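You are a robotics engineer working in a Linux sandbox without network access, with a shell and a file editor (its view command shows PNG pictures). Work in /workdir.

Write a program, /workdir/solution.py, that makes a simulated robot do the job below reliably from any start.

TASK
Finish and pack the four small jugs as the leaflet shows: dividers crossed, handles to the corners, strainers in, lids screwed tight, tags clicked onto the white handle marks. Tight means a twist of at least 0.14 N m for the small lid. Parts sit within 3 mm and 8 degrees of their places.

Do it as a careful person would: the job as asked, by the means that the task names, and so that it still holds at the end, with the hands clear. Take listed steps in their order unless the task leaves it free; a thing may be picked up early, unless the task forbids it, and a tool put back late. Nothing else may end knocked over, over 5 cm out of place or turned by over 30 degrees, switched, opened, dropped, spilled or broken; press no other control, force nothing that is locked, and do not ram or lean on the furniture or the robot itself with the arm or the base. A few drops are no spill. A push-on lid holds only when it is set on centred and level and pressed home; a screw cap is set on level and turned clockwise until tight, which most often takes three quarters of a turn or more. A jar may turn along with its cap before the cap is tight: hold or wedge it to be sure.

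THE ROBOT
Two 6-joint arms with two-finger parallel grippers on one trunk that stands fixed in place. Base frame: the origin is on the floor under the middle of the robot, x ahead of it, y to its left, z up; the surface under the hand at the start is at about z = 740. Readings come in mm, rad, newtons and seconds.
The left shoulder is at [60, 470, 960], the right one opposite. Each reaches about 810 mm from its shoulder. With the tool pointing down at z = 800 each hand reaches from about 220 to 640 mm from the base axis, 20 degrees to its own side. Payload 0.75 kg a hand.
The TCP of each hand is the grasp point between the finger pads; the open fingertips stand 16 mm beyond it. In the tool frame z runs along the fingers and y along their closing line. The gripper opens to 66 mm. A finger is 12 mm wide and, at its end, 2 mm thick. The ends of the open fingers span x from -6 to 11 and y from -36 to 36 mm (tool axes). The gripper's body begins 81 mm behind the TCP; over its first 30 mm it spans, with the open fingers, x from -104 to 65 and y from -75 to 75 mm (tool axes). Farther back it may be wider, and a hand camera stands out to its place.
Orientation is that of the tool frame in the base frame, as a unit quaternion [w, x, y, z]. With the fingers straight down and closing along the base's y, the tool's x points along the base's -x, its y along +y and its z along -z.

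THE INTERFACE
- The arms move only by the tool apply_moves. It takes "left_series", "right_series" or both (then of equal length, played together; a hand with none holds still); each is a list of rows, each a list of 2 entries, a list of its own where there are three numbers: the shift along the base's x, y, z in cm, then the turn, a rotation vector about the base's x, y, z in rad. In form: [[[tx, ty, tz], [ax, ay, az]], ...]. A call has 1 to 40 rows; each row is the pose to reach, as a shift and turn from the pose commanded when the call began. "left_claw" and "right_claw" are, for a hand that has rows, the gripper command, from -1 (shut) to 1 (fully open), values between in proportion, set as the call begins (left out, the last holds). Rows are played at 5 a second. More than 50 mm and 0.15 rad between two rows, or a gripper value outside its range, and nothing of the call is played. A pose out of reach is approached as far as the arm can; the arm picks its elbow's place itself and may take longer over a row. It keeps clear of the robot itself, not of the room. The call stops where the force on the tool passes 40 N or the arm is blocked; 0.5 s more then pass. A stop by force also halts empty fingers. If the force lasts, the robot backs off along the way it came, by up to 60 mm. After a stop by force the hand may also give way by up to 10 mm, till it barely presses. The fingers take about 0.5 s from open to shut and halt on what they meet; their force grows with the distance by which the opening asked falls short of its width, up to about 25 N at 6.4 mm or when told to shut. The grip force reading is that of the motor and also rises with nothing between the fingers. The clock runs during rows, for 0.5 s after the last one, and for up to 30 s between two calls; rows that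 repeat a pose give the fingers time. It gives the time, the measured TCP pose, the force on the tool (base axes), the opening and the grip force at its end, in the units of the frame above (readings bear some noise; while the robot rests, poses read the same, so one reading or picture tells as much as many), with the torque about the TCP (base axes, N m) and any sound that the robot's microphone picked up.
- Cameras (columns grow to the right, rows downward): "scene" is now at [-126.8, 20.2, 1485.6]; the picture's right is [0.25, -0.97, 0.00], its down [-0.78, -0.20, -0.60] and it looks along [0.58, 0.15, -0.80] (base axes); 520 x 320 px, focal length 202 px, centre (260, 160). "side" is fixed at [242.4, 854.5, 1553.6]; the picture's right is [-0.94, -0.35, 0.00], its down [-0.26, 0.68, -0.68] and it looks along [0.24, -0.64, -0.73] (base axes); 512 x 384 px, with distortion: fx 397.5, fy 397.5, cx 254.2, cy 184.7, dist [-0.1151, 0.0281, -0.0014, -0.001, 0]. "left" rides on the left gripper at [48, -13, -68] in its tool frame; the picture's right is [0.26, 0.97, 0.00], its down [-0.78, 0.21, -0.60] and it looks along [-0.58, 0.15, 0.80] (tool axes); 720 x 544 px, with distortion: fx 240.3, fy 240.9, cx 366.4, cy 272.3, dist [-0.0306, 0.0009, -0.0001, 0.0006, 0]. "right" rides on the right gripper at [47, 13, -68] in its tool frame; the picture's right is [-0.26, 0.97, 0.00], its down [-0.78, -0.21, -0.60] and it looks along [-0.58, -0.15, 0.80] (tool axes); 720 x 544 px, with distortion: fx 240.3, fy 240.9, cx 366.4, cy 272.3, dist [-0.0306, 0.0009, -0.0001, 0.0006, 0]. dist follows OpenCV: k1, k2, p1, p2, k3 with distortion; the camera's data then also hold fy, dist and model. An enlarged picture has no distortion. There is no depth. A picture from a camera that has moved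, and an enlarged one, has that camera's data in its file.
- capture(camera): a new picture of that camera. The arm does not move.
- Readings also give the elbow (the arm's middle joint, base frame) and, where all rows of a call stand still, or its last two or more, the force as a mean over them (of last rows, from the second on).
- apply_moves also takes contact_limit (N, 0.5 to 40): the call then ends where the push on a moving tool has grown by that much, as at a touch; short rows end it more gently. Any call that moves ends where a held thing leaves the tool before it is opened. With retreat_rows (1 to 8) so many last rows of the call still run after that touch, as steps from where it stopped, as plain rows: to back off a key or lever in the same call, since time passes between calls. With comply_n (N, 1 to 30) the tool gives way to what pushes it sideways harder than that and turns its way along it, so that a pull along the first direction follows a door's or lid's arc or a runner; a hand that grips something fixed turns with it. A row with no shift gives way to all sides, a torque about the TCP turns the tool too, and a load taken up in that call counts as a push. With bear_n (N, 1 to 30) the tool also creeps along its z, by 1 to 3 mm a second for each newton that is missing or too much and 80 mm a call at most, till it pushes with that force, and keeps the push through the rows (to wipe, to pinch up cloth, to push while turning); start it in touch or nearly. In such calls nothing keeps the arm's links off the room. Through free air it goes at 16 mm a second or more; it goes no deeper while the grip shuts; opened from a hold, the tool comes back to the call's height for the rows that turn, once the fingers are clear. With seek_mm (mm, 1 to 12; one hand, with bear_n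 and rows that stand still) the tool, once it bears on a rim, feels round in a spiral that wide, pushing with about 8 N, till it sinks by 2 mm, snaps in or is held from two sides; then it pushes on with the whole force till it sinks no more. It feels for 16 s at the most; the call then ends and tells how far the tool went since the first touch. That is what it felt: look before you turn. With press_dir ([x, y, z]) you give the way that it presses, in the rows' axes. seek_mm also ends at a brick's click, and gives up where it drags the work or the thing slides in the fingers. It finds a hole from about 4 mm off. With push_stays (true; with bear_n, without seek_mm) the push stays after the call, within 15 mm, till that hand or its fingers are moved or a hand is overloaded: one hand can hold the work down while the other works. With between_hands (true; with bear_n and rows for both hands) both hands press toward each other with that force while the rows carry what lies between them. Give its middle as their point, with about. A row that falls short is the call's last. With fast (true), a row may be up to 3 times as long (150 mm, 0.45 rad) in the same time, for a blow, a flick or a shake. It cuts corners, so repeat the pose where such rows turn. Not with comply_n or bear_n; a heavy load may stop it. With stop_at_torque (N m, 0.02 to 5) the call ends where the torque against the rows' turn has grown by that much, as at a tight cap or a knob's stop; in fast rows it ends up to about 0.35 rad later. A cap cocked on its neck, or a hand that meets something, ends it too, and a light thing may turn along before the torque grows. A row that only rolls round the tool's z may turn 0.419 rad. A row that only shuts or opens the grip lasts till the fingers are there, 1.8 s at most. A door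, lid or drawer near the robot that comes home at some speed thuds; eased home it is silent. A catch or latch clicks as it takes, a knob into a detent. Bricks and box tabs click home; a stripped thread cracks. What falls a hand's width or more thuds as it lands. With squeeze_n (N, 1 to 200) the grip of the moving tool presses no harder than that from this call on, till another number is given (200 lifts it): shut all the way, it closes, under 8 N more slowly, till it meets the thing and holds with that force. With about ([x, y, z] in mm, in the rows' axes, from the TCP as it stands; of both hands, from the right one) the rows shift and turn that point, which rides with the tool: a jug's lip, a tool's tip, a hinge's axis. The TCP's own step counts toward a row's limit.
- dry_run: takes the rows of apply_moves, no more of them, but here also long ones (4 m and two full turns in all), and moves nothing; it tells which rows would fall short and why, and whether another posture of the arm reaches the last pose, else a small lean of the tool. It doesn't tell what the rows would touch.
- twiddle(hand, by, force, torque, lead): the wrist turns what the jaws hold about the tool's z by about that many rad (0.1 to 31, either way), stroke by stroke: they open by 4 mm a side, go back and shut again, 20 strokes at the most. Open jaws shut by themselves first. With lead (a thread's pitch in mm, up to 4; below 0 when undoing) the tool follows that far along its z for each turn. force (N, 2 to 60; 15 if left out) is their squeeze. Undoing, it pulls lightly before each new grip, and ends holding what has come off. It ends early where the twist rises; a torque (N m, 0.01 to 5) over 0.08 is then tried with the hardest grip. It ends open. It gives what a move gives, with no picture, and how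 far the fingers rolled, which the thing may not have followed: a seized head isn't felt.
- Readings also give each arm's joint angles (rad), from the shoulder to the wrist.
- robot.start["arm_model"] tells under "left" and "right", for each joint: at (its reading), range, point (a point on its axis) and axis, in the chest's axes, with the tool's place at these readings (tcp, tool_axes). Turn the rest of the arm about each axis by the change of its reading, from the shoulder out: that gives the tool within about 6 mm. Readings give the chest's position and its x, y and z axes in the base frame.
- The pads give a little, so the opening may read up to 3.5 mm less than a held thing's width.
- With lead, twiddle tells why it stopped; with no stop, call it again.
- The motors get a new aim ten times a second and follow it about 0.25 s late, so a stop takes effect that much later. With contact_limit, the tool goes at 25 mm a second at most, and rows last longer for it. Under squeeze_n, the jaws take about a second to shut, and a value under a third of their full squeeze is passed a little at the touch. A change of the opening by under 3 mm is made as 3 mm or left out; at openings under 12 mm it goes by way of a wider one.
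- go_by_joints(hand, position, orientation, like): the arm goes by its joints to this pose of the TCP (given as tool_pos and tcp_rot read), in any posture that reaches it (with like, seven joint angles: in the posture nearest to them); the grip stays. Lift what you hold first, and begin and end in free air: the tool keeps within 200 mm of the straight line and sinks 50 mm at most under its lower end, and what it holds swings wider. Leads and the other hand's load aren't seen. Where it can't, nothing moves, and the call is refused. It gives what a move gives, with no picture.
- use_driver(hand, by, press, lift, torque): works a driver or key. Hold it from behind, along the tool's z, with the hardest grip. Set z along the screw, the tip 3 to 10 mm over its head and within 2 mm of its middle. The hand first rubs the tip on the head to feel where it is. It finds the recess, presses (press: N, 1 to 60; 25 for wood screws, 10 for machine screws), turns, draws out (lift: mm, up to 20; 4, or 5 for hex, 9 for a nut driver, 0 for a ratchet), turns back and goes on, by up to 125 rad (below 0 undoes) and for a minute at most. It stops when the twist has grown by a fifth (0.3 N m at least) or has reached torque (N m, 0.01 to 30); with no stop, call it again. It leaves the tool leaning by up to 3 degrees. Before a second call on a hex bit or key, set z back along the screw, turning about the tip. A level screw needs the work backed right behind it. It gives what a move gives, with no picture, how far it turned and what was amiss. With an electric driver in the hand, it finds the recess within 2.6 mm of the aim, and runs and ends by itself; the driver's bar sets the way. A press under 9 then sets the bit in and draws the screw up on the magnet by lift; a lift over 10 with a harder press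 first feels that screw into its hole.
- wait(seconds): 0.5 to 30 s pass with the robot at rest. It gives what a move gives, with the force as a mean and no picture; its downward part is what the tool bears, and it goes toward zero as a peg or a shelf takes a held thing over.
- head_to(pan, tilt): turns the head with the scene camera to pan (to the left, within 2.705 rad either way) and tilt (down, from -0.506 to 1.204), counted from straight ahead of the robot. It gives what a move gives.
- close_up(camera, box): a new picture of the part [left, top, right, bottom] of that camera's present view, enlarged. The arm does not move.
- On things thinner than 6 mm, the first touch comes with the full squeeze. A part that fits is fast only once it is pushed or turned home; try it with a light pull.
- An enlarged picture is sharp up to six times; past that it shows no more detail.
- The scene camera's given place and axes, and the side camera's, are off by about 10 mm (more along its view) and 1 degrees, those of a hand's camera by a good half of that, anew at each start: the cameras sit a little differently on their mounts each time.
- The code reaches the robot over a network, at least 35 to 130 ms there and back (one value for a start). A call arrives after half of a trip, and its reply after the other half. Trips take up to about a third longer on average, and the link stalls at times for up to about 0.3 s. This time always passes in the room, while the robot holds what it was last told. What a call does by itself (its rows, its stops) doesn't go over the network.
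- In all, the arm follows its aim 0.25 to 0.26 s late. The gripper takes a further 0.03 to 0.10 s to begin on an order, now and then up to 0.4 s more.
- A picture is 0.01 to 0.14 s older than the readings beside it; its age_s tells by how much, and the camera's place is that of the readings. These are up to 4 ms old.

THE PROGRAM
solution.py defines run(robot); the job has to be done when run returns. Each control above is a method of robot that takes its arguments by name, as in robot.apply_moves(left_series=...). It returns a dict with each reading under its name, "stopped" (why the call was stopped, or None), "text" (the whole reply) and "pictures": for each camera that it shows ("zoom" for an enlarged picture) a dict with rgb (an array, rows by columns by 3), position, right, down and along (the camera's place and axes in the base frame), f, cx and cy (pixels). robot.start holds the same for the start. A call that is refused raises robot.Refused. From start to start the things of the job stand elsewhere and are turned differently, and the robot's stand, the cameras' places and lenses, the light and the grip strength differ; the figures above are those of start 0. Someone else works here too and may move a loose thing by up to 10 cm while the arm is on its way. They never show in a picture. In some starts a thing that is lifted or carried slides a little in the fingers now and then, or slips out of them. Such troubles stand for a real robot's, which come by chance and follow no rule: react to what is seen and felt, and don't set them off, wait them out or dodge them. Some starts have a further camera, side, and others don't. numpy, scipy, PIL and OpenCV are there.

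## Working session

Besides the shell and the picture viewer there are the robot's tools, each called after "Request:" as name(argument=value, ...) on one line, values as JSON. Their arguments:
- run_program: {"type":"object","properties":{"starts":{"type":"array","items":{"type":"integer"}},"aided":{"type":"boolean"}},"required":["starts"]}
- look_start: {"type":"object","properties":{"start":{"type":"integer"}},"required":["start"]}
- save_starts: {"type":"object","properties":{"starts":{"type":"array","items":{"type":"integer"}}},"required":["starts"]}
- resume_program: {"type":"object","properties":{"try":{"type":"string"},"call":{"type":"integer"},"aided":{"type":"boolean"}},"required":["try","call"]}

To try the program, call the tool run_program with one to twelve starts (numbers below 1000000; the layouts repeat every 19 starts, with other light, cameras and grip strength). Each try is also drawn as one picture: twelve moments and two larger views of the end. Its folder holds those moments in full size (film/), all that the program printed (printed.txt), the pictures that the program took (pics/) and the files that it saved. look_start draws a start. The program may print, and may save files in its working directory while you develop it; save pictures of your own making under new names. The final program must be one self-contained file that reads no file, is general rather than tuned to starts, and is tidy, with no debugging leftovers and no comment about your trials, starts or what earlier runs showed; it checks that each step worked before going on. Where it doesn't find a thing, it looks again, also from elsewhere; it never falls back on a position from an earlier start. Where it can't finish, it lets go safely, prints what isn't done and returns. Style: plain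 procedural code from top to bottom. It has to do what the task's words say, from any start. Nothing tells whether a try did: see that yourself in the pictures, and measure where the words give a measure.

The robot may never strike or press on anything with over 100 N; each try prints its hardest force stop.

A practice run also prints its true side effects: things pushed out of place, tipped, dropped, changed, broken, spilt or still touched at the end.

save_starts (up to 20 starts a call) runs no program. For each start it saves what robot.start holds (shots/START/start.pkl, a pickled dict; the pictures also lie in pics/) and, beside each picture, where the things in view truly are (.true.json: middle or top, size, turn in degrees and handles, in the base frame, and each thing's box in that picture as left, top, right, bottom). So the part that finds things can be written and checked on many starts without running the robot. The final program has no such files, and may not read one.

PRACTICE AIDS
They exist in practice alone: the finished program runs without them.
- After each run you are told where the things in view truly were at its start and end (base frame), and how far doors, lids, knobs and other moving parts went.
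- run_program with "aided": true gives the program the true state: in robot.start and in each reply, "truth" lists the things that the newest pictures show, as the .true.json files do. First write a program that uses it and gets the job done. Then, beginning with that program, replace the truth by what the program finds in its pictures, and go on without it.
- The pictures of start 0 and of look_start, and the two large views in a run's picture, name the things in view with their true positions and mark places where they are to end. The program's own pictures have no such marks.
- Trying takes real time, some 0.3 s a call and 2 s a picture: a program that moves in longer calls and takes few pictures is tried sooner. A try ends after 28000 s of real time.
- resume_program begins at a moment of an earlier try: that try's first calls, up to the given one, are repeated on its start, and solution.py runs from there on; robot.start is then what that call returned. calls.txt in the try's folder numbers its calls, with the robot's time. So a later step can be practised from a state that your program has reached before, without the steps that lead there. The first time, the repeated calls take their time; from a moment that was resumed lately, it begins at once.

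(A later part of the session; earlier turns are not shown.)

```bash
cd /workdir && ls -la . src dev && wc -l src/* && cat mk.py && cat src/00* src/10_arm.py
```

```text
.:
total 140
drwxr-xr-x  8 agent agent  4096 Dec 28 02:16 .
drwxr-xr-x 22 root  root   4096 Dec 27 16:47 ..
drwxr-xr-x  2 agent agent  4096 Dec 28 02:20 dev
-rwxr-xr-x  1 agent agent   255 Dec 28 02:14 lg.sh
-rw-r--r--  1 agent agent   658 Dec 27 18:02 mk.py
-rw-r--r--  1 agent agent   466 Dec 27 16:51 mont.py
drwxr-xr-x  2 agent agent  4096 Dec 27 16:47 pics
drwxr-xr-x 25 agent agent  4096 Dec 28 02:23 runs
drwxr-xr-x 21 agent agent  4096 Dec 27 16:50 shots
-rw-r--r--  1 agent agent 85924 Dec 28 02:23 solution.py
drwxr-xr-x  2 agent agent  4096 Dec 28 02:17 src
drwxr-xr-x  3 agent agent  4096 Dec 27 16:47 start0
-rw-r--r--  1 agent agent   445 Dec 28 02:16 sv.py
-rw-r--r--  1 agent agent   444 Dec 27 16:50 tr.py

dev:
total 112
drwxr-xr-x 2 agent agent 4096 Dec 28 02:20 .
drwxr-xr-x 8 agent agent 4096 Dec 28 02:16 ..
-rw-r--r-- 1 agent agent  613 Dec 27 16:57 a1.py
-rw-r--r-- 1 agent agent 2845 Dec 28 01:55 dbg.py
-rw-r--r-- 1 agent agent 6836 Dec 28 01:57 dims.py
-rw-r--r-- 1 agent agent 1124 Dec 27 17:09 e1.py
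-rw-r--r-- 1 agent agent  883 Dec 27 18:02 e2.py
-rw-r--r-- 1 agent agent 2349 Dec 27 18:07 e3.py
-rw-r--r-- 1 agent agent  832 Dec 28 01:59 e4.py
-rw-r--r-- 1 agent agent  571 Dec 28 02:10 e5.py
-rw-r--r-- 1 agent agent  245 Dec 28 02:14 e6.py
-rw-r--r-- 1 agent agent  297 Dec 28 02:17 e7.py
-rw-r--r-- 1 agent agent  409 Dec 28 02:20 e8.py
-rw-r--r-- 1 agent agent 2044 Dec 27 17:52 fing.py
-rw-r--r-- 1 agent agent  692 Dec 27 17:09 fr.py
-rw-r--r-- 1 agent agent  567 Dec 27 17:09 fr2.py
-rw-r--r-- 1 agent agent 3516 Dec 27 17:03 kin.py
-rw-r--r-- 1 agent agent 2586 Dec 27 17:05 kin2.py
-rw-r--r-- 1 agent agent 3260 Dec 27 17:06 lib0.py
-rw-r--r-- 1 agent agent  879 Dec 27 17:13 off.py
-rw-r--r-- 1 agent agent 1351 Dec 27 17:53 sel.py
-rw-r--r-- 1 agent agent 1567 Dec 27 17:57 sel2.py
-rw-r--r-- 1 agent agent 4455 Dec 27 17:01 sfm.py
-rw-r--r-- 1 agent agent 2967 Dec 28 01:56 shape.py
-rw-r--r-- 1 agent agent 1117 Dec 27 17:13 t1.py
-rw-r--r-- 1 agent agent  866 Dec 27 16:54 u.py

src:
total 100
drwxr-xr-x 2 agent agent  4096 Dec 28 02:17 .
drwxr-xr-x 8 agent agent  4096 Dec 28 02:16 ..
-rw-r--r-- 1 agent agent 13944 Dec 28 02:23 10_arm.py
-rw-r--r-- 1 agent agent  7607 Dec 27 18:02 20_camera.py
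-rw-r--r-- 1 agent agent 12479 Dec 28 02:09 30_edges.py
-rw-r--r-- 1 agent agent  8830 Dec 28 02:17 40_shapes.py
-rw-r--r-- 1 agent agent  3801 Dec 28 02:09 45_find.py
-rw-r--r-- 1 agent agent  2949 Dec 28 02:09 50_calibrate.py
-rw-r--r-- 1 agent agent  4325 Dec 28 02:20 55_space.py
-rw-r--r-- 1 agent agent  7241 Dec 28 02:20 58_locate.py
-rw-r--r-- 1 agent agent  6394 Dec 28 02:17 60_grasp.py
-rw-r--r-- 1 agent agent  2363 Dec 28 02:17 70_dividers.py
-rw-r--r-- 1 agent agent  1578 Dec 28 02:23 72_jugs.py
  350 src/10_arm.py
  149 src/20_camera.py
  251 src/30_edges.py
  153 src/40_shapes.py
   68 src/45_find.py
   52 src/50_calibrate.py
  102 src/55_space.py
  152 src/58_locate.py
  147 src/60_grasp.py
   54 src/70_dividers.py
   41 src/72_jugs.py
 1519 total
#!/usr/bin/env python
"""mk.py main.py [checkpoint.pkl] : dev build;  mk.py final : final build"""
import sys,glob,base64,pickle,re
src=''.join(open(f).read() for f in sorted(glob.glob('src/*.py')))
if sys.argv[1]=='final':
    out=''.join(l for l in src.splitlines(True) if not l.rstrip().endswith('# DBG'))
else:
    out=src+open('dev/dbg.py').read()
    if len(sys.argv)>2:
        b=open(sys.argv[2],'rb').read(); out+='_RESUME=%r\n'%base64.b64encode(b).decode(); print('resume at call',pickle.loads(b)['call'])
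    out+=open(sys.argv[1]).read()
compile(out,'solution.py','exec'); open('solution.py','w').write(out); print(len(out.splitlines()),'lines')
"""Packs four small jugs into their display carton as the leaflet shows.

Lengths are in mm, poses are 4 x 4 matrices in the base frame, and angles are in
degrees except for joint angles, which are in rad.
"""
import itertools

import cv2
import numpy as np
from scipy.spatial import ConvexHull, cKDTree
from scipy.spatial.transform import Rotation

TABLE = 740.0
HANDS = ("left", "right")
UP = np.array([0.0, 0.0, 1.0])

# Everything that is known at present: the robot, its last reply, the arms and the things.
world = {}


class Trouble(Exception):
    """A step did not work."""


# ---------------------------------------------------------------- poses

def shift(x=0.0, y=0.0, z=0.0):
    pose = np.eye(4)
    pose[:3, 3] = x, y, z
    return pose


def turn(axis, degrees):
    """A turn about the axis "x", "y" or "z"."""
    i, j = {"x": (1, 2), "y": (2, 0), "z": (0, 1)}[axis]
    c, s = np.cos(np.radians(degrees)), np.sin(np.radians(degrees))
    pose = np.eye(4)
    pose[i, i], pose[i, j], pose[j, i], pose[j, j] = c, -s, s, c
    return pose


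def twist(six):
    """The pose of a shift (mm) and a rotation vector (degrees)."""
    pose = shift(*six[:3])
    pose[:3, :3] = cv2.Rodrigues(np.radians(np.asarray(six[3:], float)))[0]
    return pose


def untwist(pose):
    return np.r_[pose[:3, 3], np.degrees(Rotation.from_matrix(pose[:3, :3]).as_rotvec())]


def inverse(pose):
    back = np.eye(4)
    back[:3, :3] = pose[:3, :3].T
    back[:3, 3] = -pose[:3, :3].T @ pose[:3, 3]
    return back


def carry(pose, points):
    return np.asarray(points, float) @ pose[:3, :3].T + pose[:3, 3]


def nudged(pose, six):
    """The pose shifted and turned about its own origin, along the base's axes."""
    out = pose.copy()
    out[:3, :3] = twist(six)[:3, :3] @ pose[:3, :3]
    out[:3, 3] += six[:3]
    return out


def between(start, end):
    """The nudge that takes one pose to another."""
    angle = Rotation.from_matrix(end[:3, :3] @ start[:3, :3].T).as_rotvec()
    return np.r_[end[:3, 3] - start[:3, 3], np.degrees(angle)]


def standing(x, y, z, yaw):
    return shift(x, y, z) @ turn("z", yaw)


def yaw_of(pose):
    return np.degrees(np.arctan2(pose[1, 0], pose[0, 0]))


def tilt_of(pose):
    return np.degrees(np.arccos(min(1.0, abs(pose[2, 2]))))


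def wrapped(degrees, period=360.0):
    return (degrees + period / 2) % period - period / 2


def unit(vectors):
    return vectors / np.maximum(np.linalg.norm(vectors, axis=-1, keepdims=True), 1e-9)


def pointing(point, yaw, lean=0.0, toward=0.0):
    """A tool pose: fingers down, turned by yaw, then leaning toward a compass heading."""
    return (shift(*point) @ turn("z", toward) @ turn("y", -lean) @ turn("z", yaw - toward)
            @ turn("y", 180))


# ---------------------------------------------------------------- kinematics

UPPER_ARM = np.array([59.6, 0.0, 300.0])
FOREARM, HAND_LENGTH = 300.0, 199.7
JOINT_SIGNS = {"left": np.array([-1, 1, 1, -1, 1, -1]), "right": np.ones(6)}
CAMERA_SEAT = {"left": (47.55, -12.55, -67.5), "right": (47.55, 12.55, -67.5)}
JOINT_LOW = np.radians([-170, -100, 27, -170, 12, -170])
JOINT_HIGH = np.radians([170, 67, 170, 170, 122, 170])


def chain(hand, joints):
    """A point on each joint's axis, the axes, and the tool's pose."""
    links = (None, None, UPPER_ARM, (0, 0, FOREARM), None, None)
    frame = shift(*world[hand]["shoulder"])
    points, axes = [], []
    for axis, link, angle in zip("zyyzyz", links, np.degrees(joints)):
        if link is not None:
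            frame = frame @ shift(*link)
        frame = frame @ turn(axis, angle)
        points.append(frame[:3, 3])
        axes.append(frame[:3, "xyz".index(axis)])
    return np.array(points), np.array(axes), frame @ shift(z=HAND_LENGTH)


def jacobian(hand, joints, point):
    """Shift of a point that rides on the tool, and the tool's turn (rad), for each joint."""
    points, axes, _ = chain(hand, joints)
    return np.r_[np.cross(axes, point - points).T, axes.T]


def joints_for(hand, pose):
    """The joint angles of a tool pose; out of reach, the arm is stretched toward it."""
    wrist = pose[:3, 3] - HAND_LENGTH * pose[:3, 2] - world[hand]["shoulder"]
    upper, crank = np.linalg.norm(UPPER_ARM), np.arctan2(UPPER_ARM[0], UPPER_ARM[2])
    cosine = (wrist @ wrist - upper ** 2 - FOREARM ** 2) / (2 * upper * FOREARM)
    bend = np.arccos(np.clip(cosine, -1, 1))
    heading = np.arctan2(wrist[1], wrist[0])
    lift = (np.arctan2(np.hypot(*wrist[:2]), wrist[2])
            - np.arctan2(FOREARM * np.sin(bend), upper + FOREARM * np.cos(bend)))
    rest = (turn("z", np.degrees(heading)) @ turn("y", np.degrees(lift + bend))).T @ pose
    return np.array([heading, lift - crank, bend + crank, np.arctan2(rest[1, 2], rest[0, 2]),
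                     np.arccos(np.clip(rest[2, 2], -1, 1)), np.arctan2(rest[2, 1], -rest[2, 0])])


def leeway(hand, pose):
    """How far (degrees) the tightest joint is from its limit; below zero, out of reach."""
    joints = joints_for(hand, pose)
    return np.degrees(min((joints - JOINT_LOW).min(), (JOINT_HIGH - joints).min()))


def bearing(hand, point):
    away = np.asarray(point[:2]) - world[hand]["shoulder"][:2]
    return np.degrees(np.arctan2(away[1], away[0]))


def read_pose(hand):
    reply = world["reply"]
    pose = shift(*reply[hand + "_tool_pos"])
    pose[:3, :3] = Rotation.from_quat(np.roll(reply[hand + "_tcp_rot"], -1)).as_matrix()
    return pose


def read_joints(hand):
    """The joint readings, blended with the finer reading of the tool's place."""
    joints = np.array(world["reply"][hand + "_joint angles"])[[0, 1, 3, 4, 5, 6]] * JOINT_SIGNS[hand]
    pose = chain(hand, joints)[2]
    miss = between(pose, read_pose(hand))
    weight = np.array([4, 4, 4, 800, 800, 800])
    slope = jacobian(hand, joints, pose[:3, 3]) * weight[:, None]
    pull = slope.T @ (np.r_[miss[:3], np.radians(miss[3:])] * weight)
    return joints + np.linalg.solve(slope.T @ slope + 1e6 * np.eye(6), pull)


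def joints_now(hand):
    return read_joints(hand) + world[hand]["zero"]


def tool(hand):
    """Where the tool truly is."""
    return chain(hand, joints_now(hand))[2]


def gap(hand):
    return world["reply"][hand + "_finger_gap"]


def set_up(robot):
    world.clear()
    world.update(robot=robot, reply=robot.start, things=[])
    for hand in HANDS:
        shoulder = np.add(robot.start["arm_model"][hand]["point"][1], robot.start["chest position"])
        arm = world[hand] = {"shoulder": np.round(shoulder), "zero": np.zeros(6), "bias": np.zeros(6),
                             "way": np.zeros(6), "held": None, "aim": read_pose(hand)}
        camera = given_pose(robot.start["pictures"][hand])
        arm["mount"] = inverse(tool(hand)) @ camera
        arm["mount"][:3, 3] = CAMERA_SEAT[hand]
        arm["given mount"], arm["lens"] = arm["mount"], lens_of(robot.start["pictures"][hand])
        arm["given offset"] = shift(*(carry(tool(hand), CAMERA_SEAT[hand]) - camera[:3, 3]))


# ---------------------------------------------------------------- motion

def friction(hand, joints):
    """The middle and half width (rad) of the band in which each joint rests off its command."""
    points, axes, pose = chain(hand, joints)
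    out = np.cross(axes[1], UP)
    masses = 0.83 * points[2] + 0.57 * points[3] + 0.6 * carry(pose, (-15, 0, -90))
    load = 9.81e-3 * (masses - 2.0 * points[1]) @ out
    middle = np.radians([0, 0.18 * load, 0.3, 0, 0.1, 0]) + world[hand]["bias"]
    return middle, np.radians([0.09, 0.05 + 0.11 * abs(load), 0.35, 0.1, 0.1, 0.05])


def command(hand, joints, way):
    """The commanded pose that brings the joints to these angles; way: where in its band each one is."""
    middle, half = friction(hand, joints)
    return chain(hand, joints - world[hand]["zero"] - middle + half * way)[2]


def learn(hand, moved):
    """Sets the friction bands to what the readings show; moved: each joint's last move."""
    arm = world[hand]
    middle, half = friction(hand, joints_now(hand))
    lag = read_joints(hand) - joints_for(hand, arm["aim"])
    arm["way"] = np.where(np.abs(moved) > np.radians(0.12), np.sign(moved), np.clip((middle - lag) / half, -1, 1))
    arm["bias"] += lag - middle + half * arm["way"]


def play(hand, aims, **options):
    """Sends commanded poses to the robot as rows."""
    arm = world[hand]
    rows = []
    for aim in aims:
        step = between(arm["aim"], aim)
        rows.append([list(step[:3] / 10), list(np.radians(step[3:]))])
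    if "claw" in options:
        options[hand + "_claw"] = options.pop("claw")
    world["reply"] = world["robot"].apply_moves(**{hand + "_series": rows}, **options)
    arm["aim"] = aims[-1]
    if arm["held"]:
        arm["held"]["pose"] = tool(hand) @ arm["held"]["grasp"]
    trace("play", hand, len(rows), options)  # DBG
    if world["reply"]["stopped"]:
        arm["aim"] = read_pose(hand)
        arm["way"], arm["bias"] = np.zeros(6), np.zeros(6)
    return world["reply"]["stopped"]


def drive(hand, aims, **options):
    """Plays commanded poses in calls of allowed rows; gives the reason if it was stopped."""
    last, rows = world[hand]["aim"], []
    for aim in aims:
        step = between(last, aim)
        count = int(max(np.linalg.norm(step[:3]) / 48, np.linalg.norm(step[3:]) / 8.3)) + 1
        rows += [nudged(last, step * k / count) for k in range(1, count + 1)]
        last = aim
    for _ in range(len(rows)):
        far = [np.linalg.norm(between(world[hand]["aim"], row)[3:]) > 160 for row in rows[:40]]
        count = far.index(True) if any(far) else len(far)
        stopped = play(hand, rows[:count], **options)
        rows = rows[count:]
        if stopped or not rows:
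            return stopped


def follow(hand, poses, **options):
    """Takes the tool through free air along poses, with commands that make up for weight and friction."""
    last, way, aims = joints_now(hand), world[hand]["way"], []
    run = np.zeros(6)
    for pose in poses:
        joints = joints_for(hand, pose)
        if joints[2] < np.radians(18):
            raise Trouble("a place is out of the %s hand's reach" % hand)
        run = np.where((joints - last) * run >= 0, run, 0) + joints - last
        way = np.clip(way + (joints - last) / np.radians(0.25), -1, 1)
        aims.append(command(hand, joints, way))
        last = joints
    stopped = drive(hand, aims + aims[-1:], **options)
    if stopped:
        raise Trouble("the %s arm was stopped: %s" % (hand, stopped))
    learn(hand, run * (np.abs(run) > np.radians(0.7)))


def line(start, end, step=25.0):
    """Tool poses along the straight way between two poses."""
    way = between(start, end)
    count = int(max(np.linalg.norm(way[:3]) / step, np.linalg.norm(way[3:]) / min(7, step / 2))) + 1
    return [nudged(start, way * k / count) for k in range(1, count + 1)]


def arc(hand, start, end):
    """Tool poses between two poses: the wrist goes straight, and the tool turns about the vertical."""
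    joints = np.degrees(joints_for(hand, end) - joints_for(hand, start))
    whole = end[:3, :3] @ start[:3, :3].T
    yaw = np.degrees(np.arctan2(whole[1, 0] - whole[0, 1], whole[0, 0] + whole[1, 1]))
    yaw = joints[0] - joints[5] + wrapped(yaw - joints[0] + joints[5])
    lean = between(start, turn("z", -yaw) @ end)[3:]
    first, last = (carry(pose, (0, 0, -HAND_LENGTH)) for pose in (start, end))
    count = int(max(np.linalg.norm(last - first) / 30, (abs(yaw) + np.linalg.norm(lean)) / 7)) + 1
    poses = []
    for share in np.linspace(0, 1, count + 1)[1:]:
        pose = turn("z", share * yaw) @ nudged(start, np.r_[0, 0, 0, share * lean])
        pose[:3, 3] = first + share * (last - first) + HAND_LENGTH * pose[:3, 2]
        poses.append(pose)
    return poses


def go(hand, pose, step=25.0, **options):
    follow(hand, line(tool(hand), pose, step), **options)


def servo(hand, pose, point=(0, 0, 0), rows=2):
    """One fine step toward a pose; the wrist stands in for small reversals of the shoulder and elbow."""
    arm, joints = world[hand], joints_now(hand)
    change = joints_for(hand, pose) - joints
    slope = jacobian(hand, joints, carry(pose, point)) * np.array([1, 1, 0.25, 50, 50, 50])[:, None]
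    free, wanted = np.ones(6, bool), slope @ change
    for _ in range(2):
        free &= ~((change * arm["way"] < 0) & (np.abs(change) < np.radians([0, 0.7, 0.9, 0, 0, 0])))
        change = np.zeros(6)
        change[free] = np.linalg.lstsq(slope[:, free], wanted, rcond=None)[0]
    change *= np.abs(change) > np.radians(0.02)
    way = np.where(change * arm["way"] < 0.4 * np.abs(change), 0.4 * np.sign(change), arm["way"])
    stopped = drive(hand, line(arm["aim"], command(hand, joints + change, way), 8) + [command(hand, joints + change, way)] * (rows - 1))
    if stopped:
        raise Trouble("the %s arm was stopped: %s" % (hand, stopped))
    learn(hand, joints_now(hand) - joints)
    miss = between(tool(hand) @ shift(*point), pose @ shift(*point))
    trace("servo", "miss", miss, "asked", np.degrees(change), "got", np.degrees(joints_now(hand) - joints), "way", arm["way"])  # DBG
    return miss


def settle(hand, pose, within=0.7, point=(0, 0, 0), tries=8, level=4.0):
    """Corrects the arm till a point of the tool is within so many mm, sideways and in level, of where the pose has it."""
    for _ in range(tries):
        now = tool(hand) @ shift(*point)
        miss = between(now, pose @ shift(*point))
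        if np.hypot(*miss[:2]) < within and abs(miss[2]) < level and np.linalg.norm(miss[3:]) < 1.5:
            return True
        share = 0.7 if np.hypot(*miss[:2]) < 2.5 else 0.9
        servo(hand, nudged(now, share * miss) @ shift(*-np.array(point)), point)
    return False


def grip(hand, opening, **options):
    """Sets the fingers to an opening (mm) while the arm holds still."""
    play(hand, [world[hand]["aim"]] * 4, claw=np.clip(opening / 33 - 1, -1, 1), **options)
    return gap(hand)cat: 'src/00*': No such file or directory
```

```bash
cd /workdir && cat src/20_camera.py src/30_edges.py
```

```text
# ---------------------------------------------------------------- pictures

def given_pose(picture):
    """The camera's pose as the robot tells it: x to the right, y down, z along the view."""
    pose = shift(*picture["position"])
    axes = np.c_[picture["right"], picture["down"], picture["along"]]
    pose[:3, :3] = Rotation.from_matrix(axes).as_matrix()
    return pose


def project(view, points, pose=None):
    """Pixels of points in the base frame; nan for those behind or far beside the camera."""
    seen = carry(inverse(view["pose"] if pose is None else pose), points)
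    flat = seen[..., :2] / np.maximum(seen[..., 2:], 1e-6)
    square = np.minimum((flat ** 2).sum(-1, keepdims=True), 10.0)
    k1, k2, p1, p2, _ = view["dist"]
    bent = (flat * (1 + k1 * square + k2 * square ** 2 + 2 * flat @ [[p2], [p1]]) + square * [p2, p1])
    return np.where(square < 6, bent * view["focus"] + view["centre"], np.nan)


def sight(view, pixels):
    """Directions of pixels in the camera's own axes."""
    flat = (np.asarray(pixels, float).reshape(-1, 2) - view["centre"]) / view["focus"]
    flat = cv2.undistortPoints(flat[:, None], np.eye(3), view["dist"])[:, 0]
    return unit(np.c_[flat, np.ones(len(flat))])


def at_height(view, pixels, z):
    """The points at a height that the pixels show."""
    rays = sight(view, pixels) @ view["pose"][:3, :3].T
    eye = view["pose"][:3, 3]
    return eye + rays * (z - eye[2]) / np.minimum(rays[:, 2:], -1e-3)


def lens_of(picture):
    return {"focus": np.array([picture["f"], picture.get("fy", picture["f"])]),
            "centre": np.array([picture["cx"], picture["cy"]]) - 0.5,
            "dist": np.array(picture.get("dist", np.zeros(5)), float),
            "size": np.array(picture["rgb"].shape[1::-1])}


def view_of(camera, picture):
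    """A picture with the true pose of its camera."""
    view = dict(lens_of(picture), camera=camera, rgb=picture["rgb"])
    view["tools"] = {hand: tool(hand) for hand in HANDS}
    view["gaps"] = {hand: gap(hand) for hand in HANDS}
    if camera in HANDS:
        arm = world[camera]
        view["joints"] = joints_for(camera, arm["given offset"] @ given_pose(picture) @ inverse(arm["given mount"]))
        view["tools"][camera] = chain(camera, view["joints"] + arm["zero"])[2]
        view["pose"] = view["tools"][camera] @ arm["mount"]
    else:
        view["pose"] = given_pose(picture) @ world.get("head error", np.eye(4))
    view["given"] = given_pose(picture)  # DBG
    keep(view)  # DBG
    return view


def look(camera, points=None):
    """A new view; given points, it is enlarged as far as they all stay in it."""
    if points is not None:
        lens = world[camera]["lens"]
        pixels = np.clip(np.nan_to_num(project(lens, points, tool(camera) @ world[camera]["mount"])), 0, lens["size"])
        half = lens["size"] / 2 * max(0.25, (np.ptp(pixels, axis=0) / lens["size"]).max())
        if half[0] < 0.4 * lens["size"][0]:
            middle = np.clip((pixels.min(0) + pixels.max(0)) / 2, half, lens["size"] - half)
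            corners = [int(value) for value in np.r_[middle - half, middle + half]]
            return view_of(camera, world["robot"].close_up(camera=camera, box=corners)["pictures"]["zoom"])
    return view_of(camera, world["robot"].capture(camera=camera)["pictures"][camera])


# ---------------------------------------------------------------- calibration of the arms

def spots(view):
    """Distinct spots of a hand camera's picture, away from the dark fingers."""
    dark = (cv2.blur(view["rgb"], (5, 5)).max(2) < 60).astype(np.uint8)
    dark = cv2.dilate(cv2.morphologyEx(dark, cv2.MORPH_OPEN, np.ones((7, 7))), np.ones((13, 13)))
    grey = cv2.cvtColor(view["rgb"], cv2.COLOR_RGB2GRAY)
    finder = cv2.SIFT_create(1200, contrastThreshold=0.015, enable_precise_upscale=True)
    points, marks = finder.detectAndCompute(grey, 1 - dark)
    return (sight(view, [point.pt for point in points]), np.array([point.size for point in points]),
            np.sqrt(marks / marks.sum(1, keepdims=True)))


def matched_rays(views):
    """Pairs of rays that show the same spot in two views, with the views' numbers and a weight."""
    found = [spots(view) for view in views]
    pairs = []
    for (i, (rays_a, size_a, marks_a)), (j, (rays_b, size_b, marks_b)) in itertools.combinations(enumerate(found), 2):
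        unlike = 1 - marks_a @ marks_b.T
        best, two = unlike.argmin(1), np.partition(unlike, 1, axis=1)
        good = two[:, 0] < 0.6 * two[:, 1]
        if views[i]["camera"] == views[j]["camera"]:
            good &= np.linalg.norm(rays_a - rays_b[best], axis=1) > 0.015
        if good.sum() < 12:
            continue
        a, b = rays_a[good], rays_b[best[good]]
        agree = cv2.findEssentialMat(a[:, :2] / a[:, 2:], b[:, :2] / b[:, 2:], np.eye(3), cv2.RANSAC, 0.99, 0.005)[1]
        if agree is not None and agree.sum() >= 12:
            size = np.maximum(size_a[good], size_b[best[good]])
            pairs.append((i, j, *(x[agree[:, 0] > 0] for x in (a, b, 1 / np.maximum(1, size / 5)))))
    return pairs


def adjust_arms(views, known):
    """Finds each joint's zero and each hand camera's mount, so that matched rays meet.

    known: for each hand, the information matrix of its mount.
    """
    pairs = matched_rays(views)
    spread = np.r_[np.tile([1.5, 1.5, 1.5, 3, 1.5, 2, 6, 6, 6, 0.6, 0.6, 0.6], 2), np.full(6 * len(views), 0.06)]
    prior, errors = np.diag(spread ** -2.0), np.zeros(len(spread))
    prior[6:12, 6:12] += known["left"]
    prior[18:24, 18:24] += known["right"]
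    for blur in np.maximum(0.08 * 0.7 ** np.arange(22), 0.0025):
        poses, slopes = [], []
        for k, view in enumerate(views):
            hand = view["camera"]
            own, jitter = 12 * HANDS.index(hand), 24 + 6 * k
            joints = view["joints"] + np.radians(errors[own:own + 6] + errors[jitter:jitter + 6])
            held = chain(hand, joints)[2]
            pose = held @ twist(errors[own + 6:own + 12]) @ world[hand]["mount"]
            slope = np.zeros((6, len(errors)))
            slope[:, own:own + 6] = slope[:, jitter:jitter + 6] = np.radians(jacobian(hand, joints, pose[:3, 3]))
            slope[:3, own + 6:own + 9] = held[:3, :3]
            slope[:3, own + 9:own + 12] = np.radians(np.cross(held[:3, :3].T, pose[:3, 3] - held[:3, 3]).T)
            slope[3:, own + 9:own + 12] = np.radians(held[:3, :3])
            poses.append(pose)
            slopes.append(slope)
        normal, pull, fitting = prior.copy(), prior @ errors, 0
        for i, j, a, b, trust in pairs:
            a, b = a @ poses[i][:3, :3].T, b @ poses[j][:3, :3].T
            base = poses[j][:3, 3] - poses[i][:3, 3]
            across, by_a, by_b = np.cross(a, b), np.cross(base, a), np.cross(b, base)
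            scale = np.sqrt((by_a ** 2 + by_b ** 2).sum(1)) / trust
            miss = across @ base / scale
            across -= np.outer(across @ base, base) / (base @ base)
            slope = np.c_[-across, np.cross(a, by_b), across, np.cross(b, by_a)] / scale[:, None]
            weight = 0.3 / (blur * (1 + (miss / blur) ** 2)) ** 2
            both = np.r_[slopes[i], slopes[j]]
            normal += both.T @ (slope.T * weight @ slope) @ both
            pull += both.T @ (slope.T @ (weight * miss))
            fitting += np.sum(np.abs(miss) < blur)
        errors -= np.linalg.solve(normal, pull)
    trace("arms", fitting, sum(len(p[2]) for p in pairs), errors[:24], errors[24:].std())  # DBG
    world["cov"] = np.linalg.inv(normal)[:24, :24]  # DBG
    return errors[:24].reshape(2, 12), fitting


# ---------------------------------------------------------------- fitting outlines to pictures

# For each kind of edge, the ways in which the colour inside may differ from that outside.
BRIGHTER, YELLOWER, GREYER = (0.58, 0.58, 0.58), (0.15, 0.65, -0.75), (-0.75, 0.45, 0.48)
DARKER, REDDER, BLUER = (-0.58, -0.58, -0.58), (0.8, -0.45, -0.4), (-0.1, -0.6, 0.8)
EDGE_KINDS = {"dark": (DARKER, DARKER), "bright": (BRIGHTER, BRIGHTER), "card": (YELLOWER, YELLOWER),
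              "card top": (BRIGHTER, YELLOWER), "grey": (GREYER, GREYER), "grey top": (BRIGHTER, GREYER),
              "pink": ((0.8, 0.4, 0.45), BLUER), "red": (REDDER, REDDER), "any": (BRIGHTER, DARKER),
              "yellow": ((0.5, 0.35, -0.8), YELLOWER)}


def edge(points, along, outward, kind):
    """Rows of an outline: point, direction, the way out of the thing, and the two colour steps."""
    points = np.atleast_2d(points)
    return np.column_stack([np.broadcast_to(part, points.shape)
                            for part in (points, along, outward, *EDGE_KINDS[kind])])


def segment(start, end, outward, kind, spacing):
    start, end = np.array(start, float), np.array(end, float)
    count = max(1, int(round(np.linalg.norm(end - start) / spacing)))
    return edge(start + np.outer((np.arange(count) + 0.5) / count, end - start), unit(end - start), outward, kind)


def polygon(corners, kind, spacing, outward=1):
    """The edges of a level face whose corners go round anticlockwise."""
    corners = np.array(corners, float)
    return np.concatenate([segment(a, b, outward * unit(np.cross(b - a, UP)), kind, spacing)
                           for a, b in zip(corners, np.roll(corners, -1, 0))])


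def rectangle(x, y, z):
    return [(x[0], y[0], z), (x[1], y[0], z), (x[1], y[1], z), (x[0], y[1], z)]


def radial(degrees):
    angles = np.radians(np.atleast_1d(degrees))
    return np.column_stack([np.cos(angles), np.sin(angles), 0 * angles])


def circle(radius, z, degrees, kind, outward=(1, 0)):
    """Points of a level circle; outward is given as its radial and upward part."""
    out = radial(degrees)
    return edge(radius * out + z * UP, np.cross(UP, out), outward[0] * out + outward[1] * UP, kind)


def flanks(profile, eye, kind, spacing):
    """The two side outlines of a turned shape, given as (z, radius) pairs."""
    profile = np.array(profile, float)
    z = np.arange(profile[0, 0] + spacing / 2, profile[-1, 0], spacing)
    radius = np.interp(z, *profile.T)
    slope = (np.interp(z + 1, *profile.T) - np.interp(z - 1, *profile.T)) / 2
    cosine = (radius + slope * (eye[2] - z)) / max(np.hypot(*eye[:2]), 1e-3)
    shown = np.abs(cosine) < 0.97
    z, radius, slope = z[shown, None], radius[shown, None], slope[shown, None]
    rows = []
    for side in (1, -1):
        out = radial(np.degrees(np.arctan2(eye[1], eye[0]) + side * np.arccos(cosine[shown])))
        points, normal = radius * out + z * UP, out - slope * UP
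        rows.append(edge(points, unit(np.cross(normal, points - eye)), normal, kind))
    return np.concatenate(rows)


def moved(pose, rows):
    return np.column_stack([carry(pose, rows[:, :3]), rows[:, 3:6] @ pose[:3, :3].T,
                            rows[:, 6:9] @ pose[:3, :3].T, rows[:, 9:]])


def hull(points):
    """A convex solid: its planes, and the corners of its faces."""
    skin = ConvexHull(np.array(points, float))
    return np.unique(skin.equations.round(4), axis=0), skin.points[skin.simplices]


def dotted(solids, spacing):
    """Points all over the surfaces of solids."""
    faces = np.concatenate([solid[1] for solid in solids])
    dots = [faces.reshape(-1, 3)]
    for face in faces:
        count = int(1.5 * np.linalg.norm(face - np.roll(face, 1, 0), axis=1).max() / spacing) + 1
        a, b = np.array(np.triu_indices(count + 1)) / count
        dots.append(np.c_[a, b - a, 1 - b] @ face)
    dots = np.concatenate(dots)
    return dots[np.unique((dots / spacing).round() @ (1, 1e3, 1e6), return_index=True)[1]]


def box(low, high):
    return hull(list(itertools.product(*zip(low, high))))


def turned(*profile, angles=range(0, 360, 20)):
    """A convex solid with a profile of (z, radius) pairs."""
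    return hull(np.concatenate([radius * radial(angles) + z * UP for z, radius in profile]))


def blocked(solids, pose, eye, points, grown):
    """Which lines of sight meet one of the solids, these being grown by so many mm."""
    eye, way = carry(inverse(pose), eye), (points - eye) @ pose[:3, :3]
    end = 1 - 0.5 / np.linalg.norm(way, axis=1)
    hit = np.zeros(len(points), bool)
    for planes, _ in solids:
        closing = way @ planes[:, :3].T + 1e-9
        crossing = (grown - planes[:, :3] @ eye - planes[:, 3]) / closing
        enter = np.where(closing < 0, crossing, 0).max(1)
        hit |= enter < np.minimum(np.where(closing > 0, crossing, 1).min(1), end)
    return hit


def pose_in(view, thing):
    """Where a thing was when the picture was taken; a held thing rides with its hand."""
    for hand in HANDS:
        if world[hand]["held"] is thing:
            return view["tools"][hand] @ thing["grasp"]
    return thing["pose"]


def in_sight(view, thing, pose, points):
    """Which points of a thing are in the picture, and hidden neither by things nor by the fingers."""
    eye = view["pose"][:3, 3]
    pixels = project(view, points)
    shown = ((pixels > 4) & (pixels < view["size"] - 5)).all(1)
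    if thing["kind"] == "fingers":
        return shown
    for other in world["things"]:
        if other is not thing:
            shown &= ~blocked(SOLIDS[other["kind"]], pose_in(view, other), eye, points, -0.3)
    for hand in HANDS:
        for solids, place in hand_solids(view["tools"][hand], view["gaps"][hand], hand != view["camera"]):
            shown &= ~blocked(solids, place, eye, points, 0.5)
    return shown & ~blocked(SOLIDS[thing["kind"]], pose, eye, points, -0.8)


def drawn(view, thing, pose):
    """The part of a thing's outline that shows in a view, in the thing's own frame."""
    eye = carry(inverse(pose), view["pose"][:3, 3])
    rows = finger_outline(view["gaps"][view["camera"]]) if thing["kind"] == "fingers" else OUTLINES[thing["kind"]](eye)
    return rows[in_sight(view, thing, pose, carry(pose, rows[:, :3]))]


def in_picture(view, rows):
    """Pixels of an outline, and the directions in the picture that lead out of the thing."""
    pixels = project(view, rows[:, :3])
    along = unit(project(view, rows[:, :3] + 0.2 * rows[:, 3:6]) - pixels)
    across = along[:, ::-1] * [1, -1]
    outward = project(view, rows[:, :3] + 0.2 * rows[:, 6:9]) - pixels
    return pixels, across * np.where((across * outward).sum(1, keepdims=True) < 0, -1, 1)


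def colour_slopes(view, blur):
    """How the colours change to the right and downward, relative to the brightness around."""
    if ("slopes", blur) not in view:
        rgb = view["rgb"].astype(np.float32)
        level = cv2.GaussianBlur(rgb.mean(2), (0, 0), 6 + 2 * blur)[..., None] + 40
        rgb = cv2.GaussianBlur(rgb, (0, 0), blur)
        view["slopes", blur] = [cv2.Sobel(rgb, -1, dx, 1 - dx) * ((0.6 + blur) / 4) / level for dx in (1, 0)]
    return view["slopes", blur]


def slopes_at(view, pixels, blur):
    where = np.nan_to_num(pixels, nan=-9).astype(np.float32)
    return [cv2.remap(slope, where, None, cv2.INTER_LINEAR) for slope in colour_slopes(view, blur)]


def edge_strength(view, pixels, across, rows, blur):
    """For pixels (outline point, trial, 2), the size of a colour step of the right kind and direction."""
    right, down = slopes_at(view, pixels, blur)
    x, y = across[..., :1].astype(np.float32), across[..., 1:].astype(np.float32)
    step, sideways = -(right * x + down * y), right * y - down * x
    size = np.sqrt((step ** 2).sum(-1))
    kind = (step @ rows[:, 9:].reshape(-1, 2, 3).transpose(0, 2, 1).astype(np.float32)).max(-1)
    straight = size ** 2 / (size ** 2 + (sideways ** 2).sum(-1) + 1e-5)
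    return size, np.clip(5 * (kind / (size + 1e-4) - 0.1), 0, 1) * straight ** 2


def nearest_edges(view, rows, reach):
    """For each outline point, how far out (pixels) the best fitting edge lies, and how sure that is."""
    pixels, across = in_picture(view, rows)
    offsets = np.arange(-np.ceil(reach) - 1, np.ceil(reach) + 1.1, 0.5)
    size, fitting = edge_strength(view, pixels[:, None] + offsets[:, None] * across[:, None], across[:, None], rows, 0.8)
    peak = (size[:, 2:-2] >= size[:, 1:-3]) & (size[:, 2:-2] > size[:, 3:-1])
    sure = (fitting * np.clip((size - 0.02) / (size + 0.05), 0, 1))[:, 2:-2] * peak
    best = (sure * np.exp(-(offsets[2:-2] / reach) ** 2)).argmax(1)
    each = np.arange(len(rows))
    before, at, after = (size[each, best + k] for k in (0, 2, 4))
    finer = np.clip(0.5 * (before - after) / np.minimum(before - 2 * at + after, -1e-6), -0.5, 0.5)
    return pixels, across, offsets[best + 2] + finer, sure[each, best]


def fit(views, thing, spread, reach=4.0):
    """Fits a thing's pose to the edges in the views.

    spread: how unsure its shift (mm) and turn (degrees) are; reach: how far to look for edges (mm).
    Gives the nudge, its information matrix and the share of the outline that was found.
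    """
    prior = np.diag(np.array(spread, float) ** -2)
    nudge = np.zeros(6)
    for share in (1, 1, 0.7, 0.5, 0.35, 0.25, 0.2, 0.2):
        matches = []
        for view in views:
            pose = nudged(pose_in(view, thing), nudge)
            rows = drawn(view, thing, pose)
            if len(rows) > 3:
                scale = view["focus"][0] / np.median(np.linalg.norm(carry(pose, rows[:, :3]) - view["pose"][:3, 3], axis=1))
                near = max(reach * share * scale, 1.5, 0.6 * scale)
                pixels, across, offset, sure = nearest_edges(view, moved(pose, rows), near)
                steps = [project(view, carry(nudged(pose, 0.1 * one), rows[:, :3])) for one in np.eye(6)]
                slope = np.nan_to_num(np.column_stack([((step - pixels) * across).sum(1) / 0.1 for step in steps]))
                matches.append(np.column_stack([slope, offset, sure, np.full((len(rows), 2), (near, max(0.5, 0.25 * scale)))]))
        if not matches:
            return np.zeros(6), 0 * prior, 0.0
        slope, (offset, sure, near, noise) = np.concatenate(matches)[:, :6], np.concatenate(matches)[:, 6:].T
        change = np.zeros(6)
        for narrowing in (1, 0.6, 0.4, 0.4):
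            weight = 0.3 * sure / noise ** 2 / (1 + ((offset - slope @ change) / (narrowing * near)) ** 2) ** 2
            information = slope.T * weight @ slope
            change = np.linalg.solve(information + prior, slope.T @ (weight * offset) - prior @ nudge)
        nudge += change
    found = (sure > 0.15) & (np.abs(offset - slope @ change) < 0.7 * near)
    trace("fit", thing["kind"], [v.get("n") for v in views], nudge, "sd", np.sqrt(np.diag(np.linalg.inv(information + prior))), "found %d/%d" % (found.sum(), len(found)))  # DBG
    return nudge, information, found.sum() / max(len(found), 15)


def scores(view, thing, pose, shifts, blur):
    """How well the outline fits when the pose is shifted by each of the shifts."""
    rows = moved(pose, drawn(view, thing, pose))
    if len(rows) < 8:
        return np.zeros(len(shifts))
    rows = rows[::len(rows) // 100 + 1]
    across = in_picture(view, rows)[1]
    size, fitting = edge_strength(view, project(view, rows[:, None, :3] + shifts), across[:, None], rows, blur)
    return (fitting * size / (size + 0.12)).sum(0) / max(len(rows), 20)


def search(views, thing, reach, yaws=(0,), step=1.5):
    """The nudge within reach (mm) and the given turns that fits a thing's outline best, and its score."""
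    grid = np.arange(-np.ceil(reach / step), np.ceil(reach / step) + 1) * step
    shifts = np.array([(x, y, 0) for x in grid for y in grid if np.hypot(x, y) <= reach + step / 2])
    best = (np.zeros(6), -1.0)
    for yaw in yaws:
        total = 0
        for view in views:
            pose = pose_in(view, thing) @ turn("z", yaw)
            scale = view["focus"][0] / np.linalg.norm(pose[:3, 3] - view["pose"][:3, 3])
            total = total + scores(view, thing, pose, shifts, max(0.8, round(0.4 * step * scale)))
        total = total / len(views) * (1 - 0.1 * (shifts ** 2).sum(1) / reach ** 2)
        if total.max() > best[1]:
            best = (np.r_[shifts[total.argmax()], 0, 0, yaw], total.max())
    trace("search", thing["kind"], best[0], float(best[1]))  # DBG
    return best
```

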